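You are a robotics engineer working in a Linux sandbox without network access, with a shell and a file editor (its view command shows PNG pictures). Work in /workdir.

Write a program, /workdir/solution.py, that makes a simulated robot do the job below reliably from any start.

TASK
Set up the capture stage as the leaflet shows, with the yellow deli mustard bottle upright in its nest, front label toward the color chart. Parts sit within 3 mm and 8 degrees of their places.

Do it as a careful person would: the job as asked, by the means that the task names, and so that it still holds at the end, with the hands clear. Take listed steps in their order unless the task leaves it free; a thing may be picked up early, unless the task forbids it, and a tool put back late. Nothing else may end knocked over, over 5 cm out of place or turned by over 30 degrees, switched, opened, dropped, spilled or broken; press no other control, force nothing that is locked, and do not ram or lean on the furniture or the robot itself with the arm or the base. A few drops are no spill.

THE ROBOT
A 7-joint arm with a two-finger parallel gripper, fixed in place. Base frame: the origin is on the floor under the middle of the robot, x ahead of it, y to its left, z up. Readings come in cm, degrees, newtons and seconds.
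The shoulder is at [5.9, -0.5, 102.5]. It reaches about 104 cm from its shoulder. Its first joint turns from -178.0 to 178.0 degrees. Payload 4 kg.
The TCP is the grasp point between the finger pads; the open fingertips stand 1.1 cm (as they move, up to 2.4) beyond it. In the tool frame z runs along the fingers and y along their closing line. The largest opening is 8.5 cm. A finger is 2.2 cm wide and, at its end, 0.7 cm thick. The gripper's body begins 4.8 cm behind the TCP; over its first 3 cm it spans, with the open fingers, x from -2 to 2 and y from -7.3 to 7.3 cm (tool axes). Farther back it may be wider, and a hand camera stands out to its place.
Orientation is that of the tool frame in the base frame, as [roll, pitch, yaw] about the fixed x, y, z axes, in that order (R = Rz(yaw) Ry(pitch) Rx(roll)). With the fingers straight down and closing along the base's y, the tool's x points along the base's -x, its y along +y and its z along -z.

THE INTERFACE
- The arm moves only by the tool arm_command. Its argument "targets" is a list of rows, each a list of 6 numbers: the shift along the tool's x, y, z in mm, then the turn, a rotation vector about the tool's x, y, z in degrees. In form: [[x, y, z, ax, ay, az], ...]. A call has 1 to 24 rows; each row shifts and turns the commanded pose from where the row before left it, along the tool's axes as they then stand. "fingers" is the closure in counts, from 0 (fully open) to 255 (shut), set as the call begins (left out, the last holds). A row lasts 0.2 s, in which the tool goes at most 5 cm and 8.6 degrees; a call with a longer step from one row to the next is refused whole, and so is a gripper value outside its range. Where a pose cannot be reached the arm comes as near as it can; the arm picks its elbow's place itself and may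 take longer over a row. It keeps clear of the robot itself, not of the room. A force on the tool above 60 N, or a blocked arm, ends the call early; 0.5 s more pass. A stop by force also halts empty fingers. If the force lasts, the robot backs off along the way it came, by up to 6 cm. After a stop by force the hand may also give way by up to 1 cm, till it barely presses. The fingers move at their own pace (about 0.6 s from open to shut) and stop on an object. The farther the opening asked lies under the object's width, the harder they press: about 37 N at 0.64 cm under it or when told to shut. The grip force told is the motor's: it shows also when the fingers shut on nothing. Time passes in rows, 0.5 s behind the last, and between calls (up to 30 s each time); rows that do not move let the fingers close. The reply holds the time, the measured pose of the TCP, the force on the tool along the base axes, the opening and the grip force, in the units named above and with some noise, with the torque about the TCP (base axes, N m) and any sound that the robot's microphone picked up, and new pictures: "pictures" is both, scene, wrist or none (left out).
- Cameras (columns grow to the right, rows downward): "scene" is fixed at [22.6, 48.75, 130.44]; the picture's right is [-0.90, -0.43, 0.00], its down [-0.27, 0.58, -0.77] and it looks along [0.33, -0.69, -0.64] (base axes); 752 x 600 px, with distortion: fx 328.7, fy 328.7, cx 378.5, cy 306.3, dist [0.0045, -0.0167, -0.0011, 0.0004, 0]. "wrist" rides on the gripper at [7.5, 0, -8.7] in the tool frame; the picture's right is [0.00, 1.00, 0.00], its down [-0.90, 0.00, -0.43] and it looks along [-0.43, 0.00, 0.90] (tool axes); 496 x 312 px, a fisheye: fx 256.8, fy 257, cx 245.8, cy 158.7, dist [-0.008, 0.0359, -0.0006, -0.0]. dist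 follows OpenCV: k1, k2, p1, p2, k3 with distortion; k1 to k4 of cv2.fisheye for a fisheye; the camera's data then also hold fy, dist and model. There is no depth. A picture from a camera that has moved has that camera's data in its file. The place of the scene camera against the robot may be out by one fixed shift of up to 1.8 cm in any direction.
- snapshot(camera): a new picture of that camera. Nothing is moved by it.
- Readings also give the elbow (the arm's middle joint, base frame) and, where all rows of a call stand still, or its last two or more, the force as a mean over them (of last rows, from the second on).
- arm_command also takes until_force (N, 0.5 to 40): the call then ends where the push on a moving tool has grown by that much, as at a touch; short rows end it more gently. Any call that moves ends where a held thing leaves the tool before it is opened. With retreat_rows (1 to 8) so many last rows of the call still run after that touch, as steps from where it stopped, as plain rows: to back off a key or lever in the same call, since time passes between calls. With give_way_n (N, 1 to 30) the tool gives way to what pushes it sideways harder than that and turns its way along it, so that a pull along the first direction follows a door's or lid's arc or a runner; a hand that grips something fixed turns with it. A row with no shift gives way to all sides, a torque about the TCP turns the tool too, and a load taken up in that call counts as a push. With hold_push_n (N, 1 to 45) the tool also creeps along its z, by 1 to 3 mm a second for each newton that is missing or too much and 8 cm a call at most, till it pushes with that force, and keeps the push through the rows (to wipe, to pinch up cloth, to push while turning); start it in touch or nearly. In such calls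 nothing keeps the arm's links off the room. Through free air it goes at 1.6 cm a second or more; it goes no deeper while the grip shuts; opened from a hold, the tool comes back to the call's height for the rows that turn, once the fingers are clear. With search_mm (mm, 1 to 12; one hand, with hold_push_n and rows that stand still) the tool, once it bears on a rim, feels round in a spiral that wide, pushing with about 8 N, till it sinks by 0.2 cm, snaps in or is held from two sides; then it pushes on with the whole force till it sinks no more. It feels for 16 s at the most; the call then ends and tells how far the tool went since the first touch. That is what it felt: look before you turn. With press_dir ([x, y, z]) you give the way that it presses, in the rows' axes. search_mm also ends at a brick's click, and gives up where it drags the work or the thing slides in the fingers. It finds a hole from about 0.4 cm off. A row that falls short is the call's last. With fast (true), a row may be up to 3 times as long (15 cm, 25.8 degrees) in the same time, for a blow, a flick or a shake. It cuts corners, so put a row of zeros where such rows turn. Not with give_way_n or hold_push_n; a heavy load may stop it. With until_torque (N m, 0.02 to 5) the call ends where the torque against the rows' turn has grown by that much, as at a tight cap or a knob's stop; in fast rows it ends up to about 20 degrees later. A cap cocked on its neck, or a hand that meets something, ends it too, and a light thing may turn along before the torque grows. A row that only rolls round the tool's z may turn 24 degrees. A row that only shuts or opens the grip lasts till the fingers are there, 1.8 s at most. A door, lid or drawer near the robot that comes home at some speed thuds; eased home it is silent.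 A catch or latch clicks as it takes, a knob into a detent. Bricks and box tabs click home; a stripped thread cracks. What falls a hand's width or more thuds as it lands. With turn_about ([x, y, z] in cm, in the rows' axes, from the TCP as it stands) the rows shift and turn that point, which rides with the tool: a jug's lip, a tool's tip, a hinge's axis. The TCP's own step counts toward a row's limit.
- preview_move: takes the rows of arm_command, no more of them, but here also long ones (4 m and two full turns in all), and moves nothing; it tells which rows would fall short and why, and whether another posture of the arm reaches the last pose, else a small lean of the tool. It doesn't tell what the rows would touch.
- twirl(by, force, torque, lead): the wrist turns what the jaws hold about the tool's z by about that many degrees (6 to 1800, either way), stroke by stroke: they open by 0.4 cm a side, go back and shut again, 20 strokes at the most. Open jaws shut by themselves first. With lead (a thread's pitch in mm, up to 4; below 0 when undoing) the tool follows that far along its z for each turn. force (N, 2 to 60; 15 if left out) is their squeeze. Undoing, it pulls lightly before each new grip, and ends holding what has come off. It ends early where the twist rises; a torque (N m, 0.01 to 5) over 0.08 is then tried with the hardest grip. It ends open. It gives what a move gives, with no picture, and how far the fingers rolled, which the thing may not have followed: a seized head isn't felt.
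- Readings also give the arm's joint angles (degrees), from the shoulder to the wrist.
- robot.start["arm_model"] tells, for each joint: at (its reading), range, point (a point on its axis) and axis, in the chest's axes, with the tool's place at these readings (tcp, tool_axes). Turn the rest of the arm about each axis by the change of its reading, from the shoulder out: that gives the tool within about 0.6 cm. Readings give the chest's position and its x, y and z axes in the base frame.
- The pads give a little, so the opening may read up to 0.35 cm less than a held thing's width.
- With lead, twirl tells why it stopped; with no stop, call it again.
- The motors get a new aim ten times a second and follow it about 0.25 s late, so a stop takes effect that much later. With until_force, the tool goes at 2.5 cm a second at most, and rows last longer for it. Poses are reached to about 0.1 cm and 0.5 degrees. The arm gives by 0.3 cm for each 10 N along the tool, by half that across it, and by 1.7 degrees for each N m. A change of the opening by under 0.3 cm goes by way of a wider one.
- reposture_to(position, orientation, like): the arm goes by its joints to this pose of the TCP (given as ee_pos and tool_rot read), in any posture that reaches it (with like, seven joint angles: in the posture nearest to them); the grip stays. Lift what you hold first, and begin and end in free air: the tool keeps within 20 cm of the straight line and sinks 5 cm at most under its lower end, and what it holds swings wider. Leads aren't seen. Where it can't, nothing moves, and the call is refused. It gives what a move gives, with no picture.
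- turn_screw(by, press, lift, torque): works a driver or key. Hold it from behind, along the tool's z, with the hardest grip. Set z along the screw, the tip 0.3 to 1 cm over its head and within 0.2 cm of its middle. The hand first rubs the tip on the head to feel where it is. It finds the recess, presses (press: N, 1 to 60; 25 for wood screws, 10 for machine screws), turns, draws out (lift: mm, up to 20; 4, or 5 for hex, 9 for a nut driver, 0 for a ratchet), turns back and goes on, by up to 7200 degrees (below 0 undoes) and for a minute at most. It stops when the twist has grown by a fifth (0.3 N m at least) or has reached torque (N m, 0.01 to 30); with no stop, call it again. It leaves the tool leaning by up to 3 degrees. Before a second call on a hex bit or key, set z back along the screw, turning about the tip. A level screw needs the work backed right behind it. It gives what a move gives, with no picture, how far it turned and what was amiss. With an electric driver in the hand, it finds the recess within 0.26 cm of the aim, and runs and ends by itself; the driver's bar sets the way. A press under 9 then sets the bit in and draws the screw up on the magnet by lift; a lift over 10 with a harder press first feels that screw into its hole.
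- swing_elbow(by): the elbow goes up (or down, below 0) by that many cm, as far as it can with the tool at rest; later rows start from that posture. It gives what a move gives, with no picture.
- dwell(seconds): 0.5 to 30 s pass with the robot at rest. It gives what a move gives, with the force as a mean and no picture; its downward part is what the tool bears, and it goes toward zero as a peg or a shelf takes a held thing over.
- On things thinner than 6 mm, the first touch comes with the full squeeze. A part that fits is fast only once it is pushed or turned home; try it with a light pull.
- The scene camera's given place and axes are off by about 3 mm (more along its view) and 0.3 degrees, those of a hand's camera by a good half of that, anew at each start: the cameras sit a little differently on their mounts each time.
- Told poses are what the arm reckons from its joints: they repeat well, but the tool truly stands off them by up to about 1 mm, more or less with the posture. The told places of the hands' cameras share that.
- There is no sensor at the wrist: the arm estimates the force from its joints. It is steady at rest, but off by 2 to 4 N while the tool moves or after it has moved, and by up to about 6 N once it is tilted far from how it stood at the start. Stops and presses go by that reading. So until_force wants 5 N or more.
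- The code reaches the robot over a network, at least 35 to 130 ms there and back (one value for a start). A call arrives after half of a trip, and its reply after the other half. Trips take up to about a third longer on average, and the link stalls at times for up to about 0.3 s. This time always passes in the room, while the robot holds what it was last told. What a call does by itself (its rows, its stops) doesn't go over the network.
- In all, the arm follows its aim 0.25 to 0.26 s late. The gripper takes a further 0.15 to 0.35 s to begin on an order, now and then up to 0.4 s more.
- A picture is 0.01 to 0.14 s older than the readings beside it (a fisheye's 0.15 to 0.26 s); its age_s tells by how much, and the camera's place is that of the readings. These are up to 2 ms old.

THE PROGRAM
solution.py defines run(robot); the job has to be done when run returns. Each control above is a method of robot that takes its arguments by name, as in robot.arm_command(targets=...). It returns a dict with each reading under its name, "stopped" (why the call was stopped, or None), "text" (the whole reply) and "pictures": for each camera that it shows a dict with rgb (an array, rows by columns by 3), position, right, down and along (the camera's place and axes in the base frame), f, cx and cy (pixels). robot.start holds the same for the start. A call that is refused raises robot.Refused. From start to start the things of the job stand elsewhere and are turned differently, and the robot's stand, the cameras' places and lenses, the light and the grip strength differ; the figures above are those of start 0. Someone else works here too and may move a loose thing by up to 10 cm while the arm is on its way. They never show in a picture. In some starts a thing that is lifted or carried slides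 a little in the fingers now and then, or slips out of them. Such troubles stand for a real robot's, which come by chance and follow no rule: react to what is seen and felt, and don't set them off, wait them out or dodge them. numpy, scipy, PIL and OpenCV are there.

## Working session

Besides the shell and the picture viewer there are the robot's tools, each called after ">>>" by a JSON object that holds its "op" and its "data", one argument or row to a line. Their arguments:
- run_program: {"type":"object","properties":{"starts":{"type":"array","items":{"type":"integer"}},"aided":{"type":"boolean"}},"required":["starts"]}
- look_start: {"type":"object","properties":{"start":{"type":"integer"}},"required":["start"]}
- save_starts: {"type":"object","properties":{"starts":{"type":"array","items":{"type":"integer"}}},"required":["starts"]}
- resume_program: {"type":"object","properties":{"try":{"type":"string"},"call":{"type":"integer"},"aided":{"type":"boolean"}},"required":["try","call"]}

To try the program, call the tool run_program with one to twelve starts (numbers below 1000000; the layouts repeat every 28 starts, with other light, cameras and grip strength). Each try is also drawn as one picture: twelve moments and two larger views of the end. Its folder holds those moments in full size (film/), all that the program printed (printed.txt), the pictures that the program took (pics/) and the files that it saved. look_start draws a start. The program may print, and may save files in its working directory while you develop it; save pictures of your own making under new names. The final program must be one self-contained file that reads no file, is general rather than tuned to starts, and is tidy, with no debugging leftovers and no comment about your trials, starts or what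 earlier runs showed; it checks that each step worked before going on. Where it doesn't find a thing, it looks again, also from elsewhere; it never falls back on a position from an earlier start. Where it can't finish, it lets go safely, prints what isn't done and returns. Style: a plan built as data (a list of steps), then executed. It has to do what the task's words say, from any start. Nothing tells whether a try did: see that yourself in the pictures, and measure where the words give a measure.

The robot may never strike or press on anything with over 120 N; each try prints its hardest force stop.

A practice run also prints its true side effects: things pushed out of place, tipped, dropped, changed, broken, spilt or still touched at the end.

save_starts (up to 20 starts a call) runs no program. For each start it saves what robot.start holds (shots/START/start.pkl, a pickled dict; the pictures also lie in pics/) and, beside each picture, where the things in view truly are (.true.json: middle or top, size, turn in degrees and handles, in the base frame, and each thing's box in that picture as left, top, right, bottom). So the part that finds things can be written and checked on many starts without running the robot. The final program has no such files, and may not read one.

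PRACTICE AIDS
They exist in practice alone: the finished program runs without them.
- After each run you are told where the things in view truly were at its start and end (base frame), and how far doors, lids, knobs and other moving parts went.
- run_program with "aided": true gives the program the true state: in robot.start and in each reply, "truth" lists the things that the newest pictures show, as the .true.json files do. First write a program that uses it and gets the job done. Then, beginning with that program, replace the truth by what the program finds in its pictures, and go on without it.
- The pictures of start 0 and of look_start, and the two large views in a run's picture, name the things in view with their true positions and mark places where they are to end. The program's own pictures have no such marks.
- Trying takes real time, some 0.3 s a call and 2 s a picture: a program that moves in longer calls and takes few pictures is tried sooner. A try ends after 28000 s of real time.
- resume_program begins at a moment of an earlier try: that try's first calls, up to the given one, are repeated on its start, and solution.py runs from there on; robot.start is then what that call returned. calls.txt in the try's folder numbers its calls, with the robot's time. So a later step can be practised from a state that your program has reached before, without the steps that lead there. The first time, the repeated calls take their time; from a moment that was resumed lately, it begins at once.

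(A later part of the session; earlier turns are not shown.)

```bash
cd /workdir && cat src/c_vision.py
```

```text
# ---------------------------------------------------------------- seeing

# log(red / green) and log(blue / green) against the table top, and how widely they scatter
TINTS = [("table", 0, 0, 0.04), ("plain", 0.11, -0.13, 0.04), ("wood", 0.31, -0.5, 0.06),
         ("yellow", 0.22, -0.9, 0.15), ("yellow", 0.3, -1.45, 0.2), ("orange", 0.55, -0.55, 0.11), ("orange", 0.7, -1.1, 0.18),
         ("red", 0.85, -0.16, 0.17), ("red", 1.4, -0.2, 0.25), ("green", -0.42, -0.48, 0.14), ("green", -0.9, -0.8, 0.25),
         ("blue", -0.22, 0.32, 0.1), ("blue", -0.6, 0.55, 0.2)]
WORK_AREA = (28, 104), (-52, 82)
CELL = 0.5
PROP = 0.8                                         # a part this near to another thing may rest on it
FREE = np.array([1.5, 1.5, 1.5, 20, 20, 20])       # the play of a pose that nothing is known of, in cm and degrees


def cells_of(area):
    return np.stack(np.meshgrid(*(np.arange(*span, CELL) for span in area), [0], indexing="ij"), -1)[:, :, 0]


CELLS = cells_of(WORK_AREA)


def cell_of(points):
    index = ((points[:, :2] - CELLS[0, 0, :2]) / CELL).round().astype(int)
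    return tuple(np.clip(index, 0, np.array(CELLS.shape[:2]) - 1).T)


def sample(image, pixels):
    pixels = np.asarray(pixels, np.float32)
    flat = pixels.reshape(-1, 2)
    rows = np.pad(flat, ((0, 1024 - len(flat) % 1024), (0, 0))).reshape(-1, 1024, 2)
    values = cv2.remap(image, rows, None, cv2.INTER_LINEAR, borderMode=cv2.BORDER_REPLICATE)
    return values.reshape(-1, *image.shape[2:])[:len(flat)].reshape(*pixels.shape[:-1], *image.shape[2:])


def ramp(values, start, end):
    return np.clip((values - start) / (end - start), 0, 1)


class View:
    """A picture of the wrist camera. `covers` are the (thing, pose) pairs that ride with the camera and hide the room."""

    def __init__(self, picture, mount, covers, table_colour=None):
        self.lens, self.covers = picture, covers
        u, _, v = np.linalg.svd(np.array([picture["right"], picture["down"], picture["along"]]).T)
        self.told = shift(*picture["position"])
        self.told[:3, :3] = u @ v
        self.pose = self.told @ mount
        rgb = cv2.GaussianBlur(picture["rgb"].astype(np.float32), (0, 0), 0.6)
        logs = np.log(rgb + 8)
        self.table_colour = self.find_table_colour(logs) if table_colour is None else table_colour
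        red, green, blue = rgb.transpose(2, 0, 1) / np.exp(self.table_colour.mean())
        self.shades = np.dstack([(red + green + blue) / 3, 1.5 * (red - green), 1.5 * blue - 0.75 * (red + green)])
        self.colours = self.sort_colours(logs - self.table_colour, ramp(rgb, 235, 250))

    @property
    def eye(self):
        return self.pose[:3, 3]

    def pixels(self, points):
        x, y, z = np.moveaxis((points - self.eye) @ self.pose[:3, :3], -1, 0)
        off_axis = np.hypot(x, y) + 1e-9
        angle = np.minimum(np.arctan2(off_axis, z), 1.5)
        scale = angle * np.polyval([*self.lens["dist"][3::-1], 1], angle ** 2) / off_axis
        return np.stack([self.lens["f"] * scale * x + self.lens["cx"], self.lens["fy"] * scale * y + self.lens["cy"]], -1)

    def frames(self, pixels):
        return np.all((pixels > 3) & (pixels < np.array(self.lens["rgb"].shape[1::-1]) - 4), axis=-1)

    def sees(self, points, others=(), but=None):
        seen = self.frames(self.pixels(points))
        for thing, pose in [*self.covers, *((thing, thing.pose) for thing in others)]:
            if thing is not but and seen.any():
                grown = 0.15 if thing.name == "hand" else -0.03
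                seen[seen] = ~thing.blocks(pose, self.eye, points[seen], 1.0, grown)
        return seen

    def find_table_colour(self, logs):
        """The table top is the bluest wide surface."""
        points = patch((40, 90), (-30, 60), (TABLE, TABLE), 60)
        colours = sample(logs, self.pixels(points[self.sees(points)]))
        colours = colours[colours[:, 1] > np.percentile(colours[:, 1], 80) - 0.7]
        blueness = colours[:, 2] - colours[:, 0]
        return np.median(colours[abs(blueness - np.percentile(blueness, 80)) < 0.05], axis=0)

    @staticmethod
    def sort_colours(logs, clipped):
        """For each colour, a picture of how much each pixel belongs to it. Where red is clipped, it may be redder."""
        light, redness, blueness = logs.mean(axis=2), logs[..., 0] - logs[..., 1], logs[..., 2] - logs[..., 1]
        warm = np.maximum(ramp(redness, 0.11, 0.21), ramp(blueness, -0.25, -0.38))
        colours = collections.defaultdict(float)
        for more in 0, 0.25, 0.45:
            odds = collections.defaultdict(float)
            for name, a, b, width in TINTS:
                odds[name] += np.exp(-np.hypot(redness + more * warm * clipped[..., 0] - a, blueness - b) / width) / width ** 2
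            total = sum(odds.values())
            colours.update({name: np.maximum(colours[name], value / total) for name, value in odds.items()})
        plain, table, lit = np.maximum(colours["plain"], clipped.min(axis=2)), colours["table"], ramp(light, -0.8, -0.5)
        untinted = ramp(np.ptp(logs + clipped * (logs.max(axis=2, keepdims=True) - logs), axis=2), 0.14, 0.07)
        busy = ramp(cv2.GaussianBlur(abs(light - cv2.GaussianBlur(light, (0, 0), 1.5)), (0, 0), 1.2), 0.02, 0.05)
        colours.update(plain=plain, black=(plain + table) * (1 - lit), metal=plain * ramp(light, -1.0, -0.6), busy=busy,
                       matt=plain * ramp(light, -1.2, -0.7) * (1 - busy), white=plain * ramp(light, -0.7, -0.1),
                       colourful=1 - plain - table - colours["wood"], grey=plain + table * (1 - lit),
                       ink=1 - (table + colours["wood"]) * lit, blank=(1 - lit) * (1 - busy),
                       light=ramp(light, -0.9, -0.2), dark=1 - lit, bare=table * ramp(light, -1.3, -0.8),
                       top=np.maximum(table, untinted))
        for name in *CUBE_COLOURS, "yellow":
            own = colours[name]
            colours.update({f"smooth {name}": own * (1 - busy), f"patterned {name}": own * busy, f"not {name}": 1 - own})
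        return {name: np.uint8(255 * np.clip(share, 0, 1)) for name, share in colours.items()}

    def colour(self, name):
        return self.colours[name] / np.float32(255)

    def paint(self, picture, points, value):
        """Fills the outline of a convex piece in a picture of this view."""
        pixels = self.pixels(points)
        if self.frames(pixels).any():
            cv2.fillConvexPoly(picture, cv2.convexHull(pixels.round().astype(np.int32)), value)

    def clear_of(self, covers, margin):
        """A mask of the pixels that these (thing, pose) pairs do not cover."""
        clear = np.pad(np.ones(np.array(self.shades.shape[:2]) - 2, np.uint8), 1)
        for thing, pose in covers:
            for solid in thing.solids:
                self.paint(clear, place(pose, solid.corners), 0)
        return cv2.erode(clear, np.ones((2 * margin + 1,) * 2)).astype(np.float32)

    def news(self, colours, others, table_top):
        """A picture for each colour: up to 1 where it shows and nothing known explains it, down to -1 where all is as known."""
        kinds, lines = np.zeros((2, *self.shades.shape[:2]), np.uint8)
        expected = [0, self.colour("bare")]
        self.paint(kinds, table_top, 1)
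        for deck in (other for other in others if other.deck):
            for solid in deck.solids:
                self.paint(kinds, place(deck.pose, solid.corners), len(expected) * (solid is deck.solids[0]))
            expected.append(self.colour(deck.solids[0].colour.replace("black", "dark")))
            for line in [] if deck.lines is None else deck.lines:
                self.paint(lines, place(deck.pose, line[:3] + np.outer((-2.3, 0, 2.3), line[3:6])), 1)
        expected = np.where(cv2.dilate(lines, np.ones((5, 5))), 1 - self.colour("blank"), np.choose(kinds, expected))
        clear = (kinds > 0) * (cv2.morphologyEx(kinds, cv2.MORPH_GRADIENT, np.ones((5, 5))) == 0) * self.clear_of(self.covers, 3)
        clear *= self.clear_of([(other, other.pose) for other in others if not other.deck], 2)
        news = np.float32([np.maximum(self.colour(colour) - expected, -0.6) * clear for colour in colours])
        return ndimage.gaussian_filter(news, (0, 1, 1))

    def marks(self, thing, pose, reach, others):
        """Seeks the thing's edges and lines within `reach` pixels.

        Gives their points, how many pixels each moves per cm, how far off it was found and how clearly."""
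        eye = place(inverse(pose), self.eye)
        points, directions = outline(thing, eye, 3 * np.linalg.norm(eye - thing.middle) / self.lens["f"])
        kinds = np.zeros(len(points))
        if thing.lines is not None:
            at, along, normals, kind = np.hsplit(thing.lines, [3, 6, 9])
            shown = ((unit(eye - at) * normals).sum(axis=1) > 0.25) & ~thing.blocks(np.eye(4), eye, at + 0.02 * normals)
            points, directions, kinds = np.r_[points, at[shown]], np.r_[directions, along[shown]], np.r_[kinds, kind[shown, 0]]
        points, directions = place(pose, points), directions @ pose[:3, :3].T
        seen = self.sees(points, others, thing)
        points, directions, kinds = points[seen], directions[seen], kinds[seen, None]
        pixels = self.pixels(points)
        moves = np.stack([self.pixels(points + step) - pixels for step in 0.01 * np.eye(3)], axis=-1) / 0.01
        along = unit(np.einsum("nij,nj->ni", moves, directions))
        across = along[:, ::-1] * [1, -1]
        offsets = np.arange(-reach - 2.5, reach + 2.6, 0.5)
        cuts = pixels[:, None] + offsets[:, None] * across[:, None]
        profile = np.mean([sample(self.shades, cuts + side * along[:, None]) for side in (-1.2, 0, 1.2)], axis=0)
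        ridge = profile[:, 4:-4, 0] - (profile[:, :-8, 0] + profile[:, 8:, 0]) / 2
        response = np.where(kinds, kinds * ridge, np.linalg.norm(profile[:, 5:-3] - profile[:, 3:-5], axis=2))
        before, here, after, offsets = response[:, :-2], response[:, 1:-1], response[:, 2:], offsets[5:-5]
        clarity = np.where((here >= before) & (here >= after) & (here > 0.015), here / (abs(here) + 0.06), 0)
        best = np.arange(len(points)), (clarity * np.exp(-(offsets / reach) ** 2)).argmax(axis=1)
        found = offsets + 0.25 * np.clip((before - after) / np.minimum(before - 2 * here + after, -1e-9), -1, 1)
        return points, np.einsum("ni,nij->nj", across, moves), found[best], clarity[best] * np.where(kinds[:, 0] > 0, 4, 1)

    def shows(self, thing, pose, colour, points, normals, others):
        """How much each of the thing's points that is in sight has this colour."""
        eye = place(inverse(pose), self.eye)
        faces_eye = (unit(eye - points) * normals).sum(axis=1) > 0.4
        points = (points + 0.03 * normals)[faces_eye & keeps_colour(colour, normals @ pose[2, :3])]
        points = place(pose, points[~thing.blocks(np.eye(4), eye, points, 0.98)])
        return sample(self.colours[colour], self.pixels(points[self.sees(points, others, thing)])) / 255


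def outline(thing, eye, spacing):
    """Points and directions of the thing's edges that show from the eye, in the thing's frame."""
    found = []
    for solid in thing.solids:
        points, directions, _ = solid.edges(eye, spacing)
        outward = unit(np.cross(directions, points - eye))
        outward *= np.sign(((points - solid.middle) * outward).sum(axis=1, keepdims=True))
        shown = np.ones(len(points), bool)
        for other in thing.solids:
            if other is solid:
                continue
            if solid.smooth and other.smooth:
                shown &= ~other.blocks(eye, points + 0.02 * outward, np.inf)
            else:
                shown &= ~other.blocks(eye, points, 0.999, -0.005)
        found.append(np.hstack([points, directions])[shown])
    return np.hsplit(np.vstack(found), 2)


@functools.lru_cache
def skin(thing):
    """Points and normals on the thing's surface, by colour."""
    found = {}
    for solid in thing.solids:
        if solid.colour:
            found.setdefault(solid.colour, []).append(np.hstack(solid.surface(min(solid.radius / 4, thing.radius / 6))))
    for colour, points, normal in thing.paints:
        found.setdefault(colour, []).append(np.hstack([points, np.tile(normal, (len(points), 1))]))
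    return {colour: np.hsplit(np.vstack(parts), 2) for colour, parts in found.items()}


def keeps_colour(colour, rise):
    """Metal faces mirror the table unless their normals rise."""
    return (rise > 0.5) | (colour != "metal")


def sensitivity(frame, points, gradients):
    """Pixels per cm and per degree as the points are moved along and turned about the frame's axes."""
    return np.hstack([gradients @ frame[:3, :3], np.radians(np.cross(points - frame[:3, 3], gradients) @ frame[:3, :3])])


def solve(rows, offsets, weights, spread, so_far, tolerance):
    """A least squares step that heeds outliers little and keeps the sum of the steps near its `spread`."""
    prior, step = 1 / np.maximum(spread, 1e-4) ** 2, np.zeros(len(spread))
    for _ in range(8):
        heed = weights / (1 + ((offsets - rows @ step) / tolerance) ** 2)
        step = np.linalg.solve(rows.T @ (rows * heed[:, None]) + np.diag(prior), rows.T @ (heed * offsets) - prior * so_far)
    return step


def fit(thing, pose, views, others, spread, frame=None, reaches=(6, 4, 2.5, 1.5)):
    """Moves the pose till the thing's edges lie on those in the pictures; `spread` is its play in the frame's axes."""
    frame = shift(*place(pose, thing.middle)) if frame is None else frame
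    first, moved = pose, np.zeros(6)
    for reach in reaches:
        points, gradients, offsets, weights = map(np.concatenate, zip(*(view.marks(thing, pose, reach, others) for view in views)))
        weights = weights * 30 * len(views) / (weights.sum() + 30 * len(views))    # neighbouring points err alike
        moved += solve(sensitivity(frame @ shift(*moved[:3]), points, gradients), offsets, weights, spread, moved, reach / 3)
        pose = frame @ shift(*moved[:3]) @ turn(*moved[3:]) @ inverse(frame) @ first
    return pose


def calibrate(stage, views, others):
    """Fits the stage's pose and the camera's seat on its mount together; gives that seat."""
    spread = np.array([2, 2, 0.01, 0, 0, 10, 0.2, 0.2, 0.2, 0.2, 0.2, 0.2])
    first, moved = stage.pose, np.zeros(12)
    for reach in (5, 4, 2.5, 1.5, 1.5):
        rows, offsets, weights = [], [], []
        for view in views:
            points, gradients, offset, weight = view.marks(stage, stage.pose, reach, others)
            rows.append(np.hstack([sensitivity(stage.pose, points, gradients), -sensitivity(view.pose, points, gradients)]))
            offsets.append(offset)
            weights.append(weight)
        moved += solve(np.vstack(rows), np.concatenate(offsets), np.concatenate(weights), spread, moved, reach / 4)
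        stage.pose, mount = first @ shift(*moved[:3]) @ turn(*moved[3:6]), shift(*moved[6:9]) @ turn(*moved[9:])
< truncated lines 259-265 >
...thing's edges at this pose and, from 0 to 1, how well the view shows each."""
    points, _, offsets, weights = view.marks(thing, pose, 2.5, others)
    _, single = np.unique(view.pixels(points) // 2.5, axis=0, return_index=True)
    return points[single], (np.minimum(2 * weights, 1) * ramp(abs(offsets), 2, 0.7))[single]


def colour_vote(thing, pose, views, others):
    """From 0 to 1, how well the pictures show the worst of the thing's colours. Mere ink counts only for lack of others."""
    shown = {colour: np.concatenate([view.shows(thing, pose, colour, *surface, others) for view in views])
             for colour, surface in skin(thing).items()}
    means = {colour: values.mean() for colour, values in shown.items() if len(values) > 3}
    ink = means.pop("ink", 0)
    return np.sqrt(max(min(means.values(), default=0.5 * ink), 0))


def showing_through(thing, pose, views, others):
    """From 0 to 1, how well the pictures show the stage's grid where the thing would hide it."""
    hidden = [0.0] * 3
    for other, view in itertools.product(others, views):
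        if other.deck and other.lines is not None and other.distance(other.pose, place(pose, thing.middle)) < thing.radius:
            points, votes = edge_votes(other, other.pose, view, others)
            hidden += list(votes[thing.blocks(pose, view.eye, points, 1.0, -0.1)])
    return np.mean(hidden)


def likeness(thing, pose, views, others):
    """From 0 to 1, how well the pictures show the thing's edges and colours at this pose."""
    votes = np.concatenate([edge_votes(thing, pose, view, others)[1] for view in views])
    like = votes.sum() / (len(votes) + 3) * colour_vote(thing, pose, views, others)
    if like and "blank" in skin(thing):
        like *= ramp(showing_through(thing, pose, views, others), 0.75, 0.45)
    return like


def facing(thing, pose, views, others, head_start):
    """Of the turns that look alike in outline, the one that fits the thing's prints best, and its lead over the next.

    In doubt it is the one nearest to how the thing was before, or else the most upright."""
    def agreement(pose):
        shown = np.concatenate([view.shows(thing, pose, colour, points, normal, others)
                                for view in views for colour, points, normal in thing.prints])
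        return shown.sum() / (len(shown) + 5)
    poses = [pose, *(pose @ about(thing.middle, turn(*flip)) for flip in thing.flips)]
    scores = np.array([agreement(pose) for pose in poses])
    scores[0] += head_start
    before = np.diag([0, 0, 2]) if thing.pose is None else thing.pose[:3, :3]
    best = (scores + [0.02 * np.sum(pose[:3, :3] * before) for pose in poses]).argmax()
    return poses[best], max(scores[best] - np.delete(scores, best).max(), 0)


def gap_to_others(thing, pose, others):
    """How near the thing at this pose comes to another; below zero where it reaches into one or lies under one."""
    points = place(pose, np.vstack([thing.middle, *(points for points, _ in skin(thing).values())]))
    return min((other.distance(other.pose, np.r_[points, points + 0.6 * UP]).min() for other in others), default=np.inf)


def nearest_lie(thing, pose):
    """The way of lying squarely that is nearest to the pose, and the angle between the two."""
    lie = max([np.eye(4), *thing.lies], key=lambda lie: lie[2, :3] @ pose[2, :3])
    return lie, angle_between(lie[2, :3], pose[2, :3])


def is_possible(thing, pose, others):
    """Whether a part can be at this pose: not within anything, and leaning only if it has something to lean on."""
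    apart, sunk = gap_to_others(thing, pose, others), TABLE - place(pose, thing.corners)[:, 2].min()
    return apart > -0.45 and sunk < 0.55 and (apart < PROP or nearest_lie(thing, pose)[1] < 3)


class Survey:
    """What some views show over the table, or over an area of a table surveyed before, as level layers of cells."""

    def __init__(self, views, table=None, area=WORK_AREA):
        self.views, self.layers, self.whole = views, {}, table or self
        self.cells = cells_of(area)
        self.clear = [view.clear_of(view.covers, 3) for view in views]
        self.bare = self.layer("table", TABLE) > 0.6
        if table:
            self.table_top = table.table_top[cell_of(self.cells.reshape(-1, 3))].reshape(self.bare.shape)
        else:
            wide = np.argwhere(ndimage.binary_opening(self.layer("top", TABLE) > 0.6, np.ones((7, 7))))
            top = cv2.fillConvexPoly(np.zeros(self.bare.shape, np.uint8), cv2.convexHull(wide[:, ::-1].astype(np.int32)), 1)
            self.table_top = cv2.erode(top, np.ones((5, 5)))
        self.in_reach = (self.table_top > 0) & (np.linalg.norm((self.cells - SHOULDER)[..., :2], axis=-1) < 92)

    def rule_out(self, points):
        """Parts are not to be sought at these points."""
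        for point in points:
            self.in_reach &= np.linalg.norm((self.cells - point)[..., :2], axis=-1) > 3

    def layer(self, colour, height):
        """How much of the colour the views show at each cell at this height."""
        if height not in self.layers:
            pixels = [view.pixels(self.cells + height * UP).astype(np.float32) for view in self.views]
            self.layers[height] = [(at, sample(clear, at)) for at, clear in zip(pixels, self.clear)]
        if (colour, height) not in self.layers:
            shown = sum(sample(view.colour(colour), at) * clear for view, (at, clear) in zip(self.views, self.layers[height]))
            self.layers[colour, height] = shown / (sum(clear for _, clear in self.layers[height]) + 0.2)
        return self.layers[colour, height]

    def candidates(self, thing, lie, count, others, yaws=None):
        """The likeliest poses of the thing in this lie: its colours where it is, and not just beside it."""
        probes = []
        for colour, (points, normals) in skin(thing).items():
            normals = normals @ lie[:3, :3].T
            inside = place(lie, points)[(normals[:, 2] > -0.3) & keeps_colour(colour, normals[:, 2])]
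            beside = (place(lie, points) + min(0.7 * thing.radius, 1.3) * unit(normals * [1, 1, 0]))[abs(normals[:, 2]) < 0.6]
            beside = beside[thing.distance(lie, beside) > 0.6]
            for group, sign in (inside, 1), (beside, -0.8):
                group = group[::len(group) // 50 + 1]
                probes += [(colour, point, sign / len(group)) for point in group]
        if yaws is None:
            upright = lie[2, 2] > 0.99
            span = 360 if thing.name == "chart" or not upright else {0: 1, 1: 180}.get(thing.symmetry) or 360 / thing.symmetry
            yaws = np.arange(0, span, min(15, 70 / thing.radius))
        level = max(1, round(thing.radius / 6))
        margin = int(thing.radius / CELL * 2) + 6
        keys = [(colour, TABLE + level * round((point[2] - TABLE) / level)) for colour, point, _ in probes]
        padded = {key: np.pad(self.layer(*key), margin, mode="edge") for key in set(keys)}
        rows, columns = self.cells.shape[:2]
        scores = np.zeros((len(yaws), rows, columns), np.float32)
        for score, yaw in zip(scores, yaws):
            steps = (place(turn(z=yaw), [point for _, point, _ in probes])[:, :2] / CELL).round().astype(int) + margin
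            for key, (i, j), (_, _, weight) in zip(keys, steps, probes):
                score += np.float32(weight) * padded[key][i:i + rows, j:j + columns]
        best = scores.max(axis=0) / len({colour for colour, _, _ in probes})
        where = self.in_reach if thing.holds else self.table_top > 0
        peaks = np.argwhere((best == ndimage.maximum_filter(best, 7)) & where & (best > 0.05))
        peaks = sorted(map(tuple, peaks), key=lambda peak: -best[peak])
        finds = ((best[i, j], shift(*self.cells[i, j]) @ turn(z=yaws[scores[:, i, j].argmax()]) @ lie) for i, j in peaks)
        taken = [other for other in others if not (other.deck and thing.holds)]
        free = (find for find in finds if all(other.distance(other.pose, place(find[1], thing.middle)) > 0.5 for other in taken))
        return list(itertools.islice(free, count))

    def evidence(self, colours, others, heights):
        """The views' mean news by colour, cell and height."""
        evidence = np.zeros((len(colours), *self.bare.shape, len(heights)), np.float32)
        for view in self.views:
            pictures = view.news(colours, others, CELLS[self.whole.table_top > 0] + TABLE * UP)
            for k, height in enumerate(heights):
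                pixels = view.pixels(self.cells + height * UP)
                evidence[..., k] += [sample(picture, pixels) for picture in pictures]
        return evidence / len(self.views)

    def landings(self, thing, others, count):
        """The poses, in any attitude on the table or on other things, in which the thing best explains the views."""
        groups = [points[::len(points) // 24 + 1] for points, _ in skin(thing).values()]
        corners = thing.corners[::len(thing.corners) // 24 + 1]
        points = np.vstack([*groups, corners]) - thing.middle
        kinds = np.concatenate([np.full(len(group), k) for k, group in enumerate(groups)])
        weights = 1 / np.bincount(kinds)[kinds] / len(groups)
        step = max(CELL, thing.radius / 8)
        evidence = self.evidence(list(skin(thing)), others, TABLE + np.arange(0, 2 * thing.radius + 7, step))
        floor = ndimage.minimum_filter(Room(others).heights, 3)
        chance = ndimage.gaussian_filter(np.maximum(evidence, 0).sum(axis=0), 1).max(axis=2) ** 4 * self.in_reach + 1e-12
        random = np.random.default_rng(len(self.views))

        def dropped(spots, attitudes):
            turned = (attitudes.as_matrix() @ points.T).transpose(0, 2, 1) + spots[:, None] * [1, 1, 0]
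            lift = (floor[cell_of(turned.reshape(-1, 3))].reshape(len(spots), -1) - turned[..., 2]).max(axis=1)
            index = (turned[:, :len(kinds)] + (lift - TABLE)[:, None, None] * UP - self.cells[0, 0]) / [CELL, CELL, step]
            index = np.clip(index.round().astype(int), 0, np.array(evidence.shape[1:]) - 1)
            return evidence[(kinds, *index.transpose(2, 0, 1))] @ weights, np.c_[spots[:, :2], lift]

        def distinct(scores, spots, attitudes, count):
            """The best few of which no two are alike."""
            order = np.argsort(-scores)[:1500]
            axes, kept = attitudes[order].as_matrix()[:, :, 2 * (not thing.symmetry):], []
            left = np.ones(len(order), bool)
            while left.any() and len(kept) < count:
                k = left.argmax()
                kept.append(order[k])
                left &= ((np.linalg.norm(spots[order] - spots[order[k]], axis=1) > 2)
                         | (abs((axes * axes[k]).sum(axis=1)).min(axis=1) < 0.93))
            return kept

        spots = random.choice(self.cells.reshape(-1, 3), 12000, p=chance.ravel() / chance.sum(dtype=float))
        spots, attitudes = spots + random.normal(0, thing.radius / 4, spots.shape), Rotation.random(len(spots), random)
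        scores, spots = dropped(spots, attitudes)
        for play in 1, 0.7, 0.5, 0.3, 0.2:
            parents = np.repeat(distinct(scores, spots, attitudes, 60), 100)
            changes = random.normal(0, play, (len(parents), 6)) * (np.arange(len(parents)) % 100 > 0)[:, None]
            attitudes = Rotation.from_rotvec(0.3 * changes[:, 3:]) * attitudes[parents]
            scores, spots = dropped(spots[parents] + changes[:, :3], attitudes)
        return [shift(*spots[k]) @ turn(*attitudes[k].as_rotvec(degrees=True)) @ shift(*-thing.middle)
                for k in distinct(scores, spots, attitudes, count) if scores[k] > 0.03]

    def best(self, thing, others, yaws=None):
        """The likeness and the pose of the best find of the thing: upright, else lying, else in any attitude."""
        views, finds = self.views, [(0.0, 0.0, None)]

        def judge(pose):
            pose = settle(thing, pose, views, others)
            like = likeness(thing, pose, views, others)
            if thing.holds:
                in_sight = max(view.sees(place(pose, thing.probes), others).mean() for view in views)
                like *= ramp(in_sight, 0.3, 0.6) * is_possible(thing, pose, others)
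            return like, pose

        def found():
            return max(finds, key=lambda find: find[1] and find[0])

        for lie in [np.eye(4), *thing.lies]:
            for score, rough in self.candidates(thing, shift(z=TABLE) @ lie, 6, others, yaws):
                if score + 0.85 < found()[0]:
                    break
                for twist in (0, -25, 25) if thing.radius < 11 and (thing.symmetry or lie[2, 2] < 0.9) else (0,):
                    like, pose = judge(about(place(rough, thing.middle), turn(z=twist)) @ rough)
                    finds.append((like + score, like, pose))
                    if not 0.2 < like < 0.75:
                        break
            if found()[1] > 0.7:
                break
        _, like, pose = found()
        if thing.holds and len(views) > 1 and like < 0.7:
            for rough in self.landings(thing, others, 10):
                rough = fit(thing, rough, views, others, FREE / 2, reaches=(8, 6, 4, 3, 2))
                for flip in ((0, 0, 0), *thing.flips) if thing.paints else ((0, 0, 0),):
                    other_like, other_pose = judge(rough @ about(thing.middle, turn(*flip)))
                    if other_like > like + 0.04:
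                        like, pose = other_like, other_pose
        return like, pose


def ground(point, things):
    """The height of what lies under the point."""
    decks = [thing.deck for thing in things
             if thing.deck and thing.solids[0].distance(place(inverse(thing.pose), point) * [1, 1, 0] + 0.1 * UP) < 0]
    return TABLE + max(decks, default=0)


def unrolled(thing, pose):
    """A round thing that is tipped is taken as rolled so that its y is level."""
    return pose @ turn(z=heading(-pose[2])) if not thing.symmetry and pose[2, 2] < 0.9999 else pose


def settle(thing, pose, views, others):
    """Fits the pose of a thing that rests on something: squarely, if it nearly does, or else as it is seen."""
    pose = unrolled(thing, pose)
    lie, lean = nearest_lie(thing, pose)
    middle, height = place(pose, thing.middle), place(lie, thing.middle)[2]
    if (lean > 3 or middle[2] - height > ground(middle, others) + 0.5) and gap_to_others(thing, pose, others) < PROP:
        return unrolled(thing, fit(thing, pose, views, others, np.array([1, 1, 0.15, 3, 3, 10])))
    pose = about(middle, swing_to(pose[:3, :3] @ lie[2, :3], UP)) @ pose
    spread = np.array([1, 1, 0, 0, 0, 10 if thing.symmetry or lie[2, 2] < 0.9 else 0])
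    for reaches in (16, 11, 8) if thing.radius > 20 else (7, 5), (5, 3, 2, 1.5):
        middle = place(pose, thing.middle)
        pose = shift(z=(TABLE if thing.radius > 11 else ground(middle, others)) + height - middle[2]) @ pose
        pose = fit(thing, pose, views, others, spread, reaches=reaches)
    return pose
```

```bash
cd /workdir && cat src/d_planning.py src/e_arm.py
```

```text
# ---------------------------------------------------------------- planning

SHOULDER = np.array([6.0, 0.0, 102.5])
UPPER_ARM, FOREARM, WRIST_TO_TCP = 42.08, 31.43, 31.0
LONGEST_REACH, SHORTEST_REACH = 72.3, 28.0
ROLL_LIMIT, SWIVEL = 175, 38          # the wrist rolls this far, and farther as the elbow swings aside by this much
LEANS = 0, 5, -5, 10, -10, 18, -18, 25, -25, 32, -32, 40, -40, 47, -47
PICK_GAP, RELEASE_GAP = 1.6, 0.8     # how much wider than the part the fingers open
APPROACH = 5.0                       # the hand comes straight down to a part from this height
SAG = 1.1                            # room over the things for a part that sinks in the fingers
ROW_TURN = 7.5                       # degrees in one row of a move


def hand_pose(position, spin, lean=(0, 0)):
    """The fingers point down, the camera is on the side of `spin`; then the hand leans about its x and y."""
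    return shift(*position) @ turn(z=spin) @ DOWN @ turn(*lean)


def spin_and_lean(pose):
    level = swing_to(pose[:3, 2], -UP) @ pose
    return heading(level[:3, 0]), turn_of(inverse(level) @ pose)[:2]


def to_wrist(pose):
    return pose[:3, 3] - WRIST_TO_TCP * pose[:3, 2] - SHOULDER


def wrist_angles(pose, swivel=0.0):
    """The twist, bend and roll of the wrist with the elbow straight up, or swung aside by `swivel` degrees."""
    reach = np.clip(np.linalg.norm(to_wrist(pose)), 12, UPPER_ARM + FOREARM)
    out = unit(to_wrist(pose))
    side = turn(*swivel * out)[:3, :3] @ unit(np.cross(UP, out))
    dip = np.arccos(min(1, (FOREARM ** 2 + reach ** 2 - UPPER_ARM ** 2) / (2 * FOREARM * reach)))
    forearm = out * np.cos(dip) - np.cross(out, side) * np.sin(dip)
    hinge = unit(np.cross(forearm, pose[:3, 2]))
    roll = np.degrees(np.arctan2(hinge @ pose[:3, 0], -hinge @ pose[:3, 1]))
    return angle_between(hinge, side), angle_between(forearm, pose[:3, 2]), roll


def strain(pose):
    """0 where the arm is at ease in this pose; it grows toward the arm's limits."""
    reach = np.linalg.norm(to_wrist(pose))
    if not SHORTEST_REACH < reach < LONGEST_REACH + 0.01:
        return np.inf
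    twist, bend, _ = wrist_angles(pose)
    if twist > 85 or not 9 < bend < 113:
        return np.inf
    return float(2 * ramp(reach, 68, 72) + 2 * ramp(twist, 45, 85) + 2 * ramp(bend, 25, 9))


def rolls(pose, other=None):
    """The (cost, roll) of the wrist's two ways round to the pose, with the turn between that and another roll."""
    roll = wrist_angles(pose)[2]
    limit = ROLL_LIMIT + min(abs(wrap(wrist_angles(pose, swivel)[2] - roll)) for swivel in (-SWIVEL, SWIVEL))
    return [(2.5 * ramp(abs(way), 150, 200) + 50 * ramp(abs(way), limit - 8, limit + 2)
             + (0 if other is None else abs(way - other) / 100), way) for way in (roll, roll - 360 * np.sign(roll))]


def within_reach(pose):
    """The pose, drawn level toward the robot as far as the arm's length asks."""
    wrist = to_wrist(pose)
    excess = np.hypot(*wrist[:2]) - np.sqrt(max(LONGEST_REACH ** 2 - wrist[2] ** 2, 0))
    return shift(*-max(excess, 0) * unit(wrist[:2])) @ pose


def line(start, end, step):
    """Poses after start up to end, the shortest way."""
    travel, twist = end[:3, 3] - start[:3, 3], turn_of(inverse(start) @ end)
    count = int(max(np.linalg.norm(travel) / step, np.linalg.norm(twist) / ROW_TURN)) + 1
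    return [shift(*part * travel) @ start @ turn(*part * twist) for part in np.arange(1, count + 1) / count]


def spread_points(solids, spacing):
    return np.vstack([points for solid in solids
                      for points in (solid.corners[::len(solid.corners) // 30 + 1],
                                     solid.surface(spacing * max(1, solid.radius / 3.5))[0])])


@functools.lru_cache
def hand_points(opening, spacing=0.55):
    return spread_points(make_hand(min(opening, 8.5)).solids, spacing)


def swell(heights, radius):
    """The highest value within the radius round each cell."""
    size = 2 * round(radius / CELL) + 1
    return cv2.dilate(heights, cv2.getStructuringElement(cv2.MORPH_ELLIPSE, (size, size)))


def safest_track(start, end, risk):
    """The level waypoints from start to end along which the cells' risks add up least."""
    spots = np.vstack([start, end, CELLS[::4, ::4, :2].reshape(-1, 2)])
    risks = risk[cell_of(spots)]
    a, b = KDTree(spots).query_pairs(4.6, output_type="ndarray").T
    costs = np.linalg.norm(spots[a] - spots[b], axis=1) * (risks[a] + risks[b]) + 0.01
    _, onward = dijkstra(coo_matrix((costs, (a, b)), (len(spots),) * 2), False, 1, return_predecessors=True)
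    track = [0]
    while track[-1] != 1:
        track.append(onward[track[-1]] if onward[track[-1]] >= 0 else 1)
    return spots[track]


class Room:
    """The things as columns down to the table, so that from a clear pose the way straight up is clear too."""

    FLOOR_SHARE = 8                  # a gap over a floor counts so many times, since its height is well known

    def __init__(self, things):
        self.columns, self.costs = [], {}
        for thing in things:
            for solid in thing.solids:
                corners = place(thing.pose, solid.corners)
                normals = solid.planes[:, :3] @ thing.pose[:3, :3].T
                roofs = np.c_[normals, solid.planes[:, 3] - normals @ thing.pose[:3, 3]][normals[:, 2] > 0.01]
                roofs *= self.FLOOR_SHARE if thing.deck and solid is thing.solids[0] else 1
                walls = np.insert(ConvexHull(corners[:, :2]).equations, 2, 0, axis=1)
                self.columns.append((corners.min(axis=0) * [1, 1, 0], corners.max(axis=0), np.vstack([roofs, walls])))

    def heights(self):
        """How high the things reach over each cell."""
        heights = np.full(CELLS.shape[:2], TABLE, np.float32)
        for start, end, planes in self.columns:
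            (top, bottom), (left, right) = cell_of(np.array([start - CELL, end + CELL]))
            cells = np.s_[top:bottom + 1, left:right + 1]
            levels, roof = CELLS[cells] @ planes[:, :3].T + planes[:, 3], planes[:, 2] > 0
            tops = np.minimum((-levels[..., roof] / planes[roof, 2]).min(axis=-1), end[2])
            heights[cells] = np.maximum(heights[cells], tops * (levels[..., ~roof].max(axis=-1) < 0.75 * CELL))
        return heights

    def clearance(self, points, enough=3.0):
        low, high = points.min(axis=0) - enough, points.max(axis=0) + enough
        least = min(enough, self.FLOOR_SHARE * (points[:, 2].min() - TABLE))
        for start, end, planes in self.columns:
            if least < 0:
                break
            if np.all(start < high) and np.all(end > low):
                near = points[np.all((points > start - least) & (points < end + least), axis=1)]
                least = (near @ planes[:, :3].T + planes[:, 3]).max(axis=1).min(initial=least)
        return least

    def cost(self, pose, opening, rise):
        """How awkward it is for the hand to come down by `rise` to this pose."""
        if pose[2, 2] > -0.6 or abs(pose[2, 1]) > 0.4:
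            return np.inf
        key = (pose.round(2) + 0.0).tobytes(), round(opening, 1), rise
        if key not in self.costs:
            cost = (angle_between(pose[:3, 2], -UP) / 31) ** 2 + max(strain(pose), strain(shift(z=rise) @ pose))
            clearance = self.clearance(place(pose, hand_points(key[1])), 1.5) if cost < np.inf else 0
            self.costs[key] = cost + 1.5 / clearance ** 2 - 0.66 if clearance > 0.25 else np.inf
        return self.costs[key]

    def risks(self, size, headroom, table_top):
        """For each cell, how bad it is to carry a part there: over things, high up, near an edge or hardly in reach."""
        below, beside = swell(self.heights, size + 2.5) - TABLE, swell(self.heights, 9.5) - TABLE - headroom
        edge = ndimage.distance_transform_edt(table_top) * CELL
        reach = np.linalg.norm((CELLS - SHOULDER)[..., :2], axis=-1)
        return 1 + 2 * (below > 0.2) + np.maximum(below, beside) / 1.5 + 4 * ramp(edge, 10, 2) + 20 * ramp(abs(reach - 53), 20, 30)

    def flight(self, start, end, swing, points, track, centre, margin, lowest, step, level):
        """Poses from above start to above end, as low as keeps the hand's `points` a margin off everything.

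        The point `centre` of the hand follows the track, and the hand spins by `swing` where that is easiest.
        It points straight down meanwhile if that eases the arm, or if `level` asks for it."""
        (spin, lean), (_, end_lean) = spin_and_lean(start), spin_and_lean(end)
        lengths = np.r_[0, np.cumsum(np.linalg.norm(np.diff(track, axis=0), axis=1) + 1e-6)]
        roof = swell(self.heights + SAG * (self.heights > TABLE + 0.5), margin + 0.5) + margin
        first, last = (spin, *lean), (spin + swing, *end_lean)
        windows = [(0, 1), (0, 0.05), (0, 0.3), (0.2, 0.5), (0.5, 0.8), (0.7, 1)][:6 if np.linalg.norm(np.subtract(last, first)) > 25 else 1]
        schedules = [((0, 0.2, 0.8, 1), (first, (spin, 0, 0), (spin + swing, 0, 0), last))]
        schedules += [(window, (first, last)) for window in windows if not level]

        def along(parts, knots, values):
            return np.transpose([np.interp(parts, knots, column) for column in np.transpose(values)])

        def lifted(pose):
            above = place(pose, points)
            return shift(z=max((roof[cell_of(above)] - above[:, 2]).max(), 0)) @ pose

        def effort(pose):
            overhang = np.linalg.norm(pose[:2, :3] @ centre)
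            return 1 + (pose[2, 3] - lowest) / 6 + (overhang / 4) ** 2 + min(strain(pose), 80)

        options = []
        for schedule in schedules:
            parts = np.linspace(0, 1, 200)
            turning = np.linalg.norm(np.gradient(along(parts, *schedule), axis=0), axis=1)
            rows = np.cumsum(np.maximum(lengths[-1] / 200 / step, turning / ROW_TURN) + 1e-6)
            parts, poses = np.interp(np.linspace(rows[0], rows[-1], int(rows[-1]) + 2), rows, parts), []
            for at, angles in zip(along(parts * lengths[-1], lengths, track), along(parts, *schedule)):
                pose = hand_pose((0, 0, lowest), angles[0], angles[1:])
                poses.append(lifted(within_reach(lifted(shift(*at - place(pose, centre)[:2]) @ pose))))
            needed = ndimage.maximum_filter1d([pose[2, 3] for pose in poses], 3)
            needed[[0, -1]] = np.maximum(needed[[0, -1]], [start[2, 3], end[2, 3]])
            apart = abs(np.subtract.outer(*[np.arange(len(poses))] * 2))
            heights = (needed - 0.75 * step * apart).max(axis=1)
            poses = [within_reach(shift(z=height - pose[2, 3]) @ pose) for pose, height in zip(poses, heights)]
            options.append((sum(effort(pose) for pose in poses), poses))
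        return min(options, key=lambda option: option[0])[1]


@dataclass
class Move:
    """A grip on a part, as the hand's pose in the part's frame, the wrist's roll for it, and where the part is to go."""
    cost: float
    grip: np.ndarray
    width: float
    roll: float
    goal: np.ndarray


def cost_of(move):
    return move.cost if move else np.inf


def blindness(part, hold, lens):
    """The cost of a grip in which the part is near the picture's border, or in which its top hides the rest of it."""
    off_centre = angle_between(place(inverse(lens), part.middle), UP)
    off_axis = angle_between(lens[:3, 3] - hold.height * UP, UP)
    return float(4 * ramp(off_centre, 25, 40) + 2.5 * ramp(off_axis, 28, 16))


@functools.lru_cache
def grips(part, up, goal_up):
    """The (cost, grip, width) of each way to take the part, the handiest first.

    `up` and `goal_up` are the directions in its frame that point up as it is taken and as it is put down."""
    found, up, goal_up = [], np.array(up), np.array(goal_up)
    for hold in part.holds:
        tips = patch((-1.1, 1.1), (-hold.width / 2 - 0.7, hold.width / 2 + 0.7), (hold.bite, hold.bite), 2)
        for angle, side, lean in itertools.product(hold.headings, hold.sides, LEANS):
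            pads = about(part.middle, turn(*hold.tip)) @ turn(z=angle) @ shift(side, 0, hold.height) @ DOWN
            across, slant, along = -up @ pads[:3, :3]
            pads = pads @ turn(y=np.degrees(np.arctan2(across, along)) + lean)
            if abs(slant) > 0.4 or goal_up @ pads[:3, 2] > -0.6:
                continue
            for axis, floor in (UP, hold.floor), *((axis, (part.corners @ axis).min() + 0.1) for axis in (goal_up, up)):
                pads = shift(*axis * max(floor - (place(pads, tips) @ axis).min(), 0)) @ pads
            grip = pads @ shift(z=hold.bite - 1.1 - finger_drop(hold.width))
            hand = hand_points(round(hold.width + PICK_GAP, 1), 1.0)
            if up[2] > 0.99 or part.distance(np.eye(4), place(grip, hand)).min() > 0.1:
                cost = hold.cost + 1.5 * abs(side) + (5 * slant) ** 2 + blindness(part, hold, grip @ LENS)
                found.append((cost, abs(lean), grip, hold.width))
    return [(cost, grip, width) for cost, _, grip, width in sorted(found, key=lambda find: find[0] + (find[1] / 22) ** 2)]


def best_move(part, start, goals, room, rise, limit=np.inf):
    """The least awkward move of the part from start to one of the goals, where it must come down by `rise`."""
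    best = None
    for cost, grip, width in grips(part, *(tuple(pose[2, :3].round(2)) for pose in (start, goals[0]))):
        cost += room.cost(start @ grip, width + PICK_GAP, APPROACH) if cost < limit else 0
        for goal in goals if cost < limit else []:
            total = cost + room.cost(goal @ grip, width + RELEASE_GAP, rise)
            if total < limit:
                winding, roll = min((first + min(rolls(goal @ grip, roll))[0], roll) for first, roll in rolls(start @ grip))
                if total + winding < limit:
                    best, limit = Move(total + winding, grip, width, roll, goal), total + winding
    return best


# ---------------------------------------------------------------- the arm

class Trouble(Exception):
    """Something did not go as planned."""


class FellShort(Trouble):
    """The arm did not get to a pose."""


class Arm:
    """Every move starts from the measured pose, so that what the joints lag behind does not add up."""

    def __init__(self, robot):
        self.robot, self.reading = robot, robot.start
        self.width = None                          # of what the fingers hold

    @property
    def pose(self):
        pose = shift(*self.reading["ee_pos"])
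        pose[:3, :3] = Rotation.from_euler("xyz", self.reading["tool_rot"], degrees=True).as_matrix()
        return pose

    @property
    def opening(self):
        return self.reading["opening"]

    @property
    def roll(self):
        """The wrist's roll as it would be with the elbow straight up, counted on past half a turn."""
        joint = self.reading["joint angles"][6]
        return joint + wrap(wrist_angles(self.pose)[2] - joint)

    def command(self, rows, **options):
        self.reading = self.robot.arm_command(targets=[[float(value) for value in row] for row in rows], **options)
        if self.width and self.opening < self.width - 0.7:
            self.width = None
            raise Trouble("it slipped out of the grip")

    def follow(self, poses, **options):
        """Moves through the poses. False if a touch ended the move."""
        steps = [inverse(a) @ b for a, b in zip([self.pose, *poses], poses)]
        rows = [[*step[:3, 3] * 10, *turn_of(step)] for step in steps]
        for first in range(0, len(rows), 24):
            self.command(rows[first:first + 24], **options)
            if self.reading["stopped"]:
                return False
            left = inverse(self.pose) @ poses[:first + 24][-1]
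            if np.linalg.norm(left[:3, 3]) > 2 or np.linalg.norm(turn_of(left)) > 6:
                raise FellShort("the arm fell short of its pose")
        return True

    def sweep(self, poses):
        """A move through free air, slowing down at its end."""
        poses = [pose for a, b in zip([self.pose, *poses], poses) for pose in line(a, b, 4.5)]
        if not self.follow([*poses, poses[-1]]):
            raise Trouble(f"the arm was stopped ({self.reading['stopped']})")

    def go(self, pose, step=3.0):
        self.sweep([within_reach(pose) for pose in line(self.pose, pose, step)])

    def feel(self, pose, step, force=9):
        """A slow, straight move that ends at a touch. True if there was none."""
        return self.follow(line(self.pose, pose, step), until_force=force)

    def open(self, opening):
        self.width = None
        self.command([[0] * 6], fingers=int(np.clip(30 * (8.5 - opening), 0, 255)))

    def close(self):
        self.command([[0] * 6], fingers=255)
        self.command([[0] * 6])

    def picture(self):
        self.command([[0] * 6], pictures="wrist")
        return self.reading["pictures"]["wrist"]

    def swing(self, pose, roll):
        """How far the hand must spin on its way to the pose, for the wrist to end at this roll."""
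        swing = wrap(spin_and_lean(pose)[0] - spin_and_lean(self.pose)[0])
        plain_roll = self.roll + swing - wrap(heading(to_wrist(pose)) - heading(to_wrist(self.pose)))
        return swing + 360 * round((roll - plain_roll) / 360)

    def is_awkward(self):
        _, shoulder, swivel, _, twist, bend, _ = self.reading["joint angles"]
        return shoulder < -25 or abs(swivel) > 45 or abs(twist) > 110 or bend < 0

    def straighten(self, pose):
        """Takes the pose, high above the table, with the elbow straight up."""
        _, bend, roll = wrist_angles(pose)
        self.reading = self.robot.reposture_to(
            position=pose[:3, 3].tolist(),
            orientation=Rotation.from_matrix(pose[:3, :3]).as_euler("xyz", degrees=True).tolist(),
            like=[float(heading(to_wrist(pose))), 5.0, 0.0, 100.0, 0.0, float(bend), float(roll)])
```

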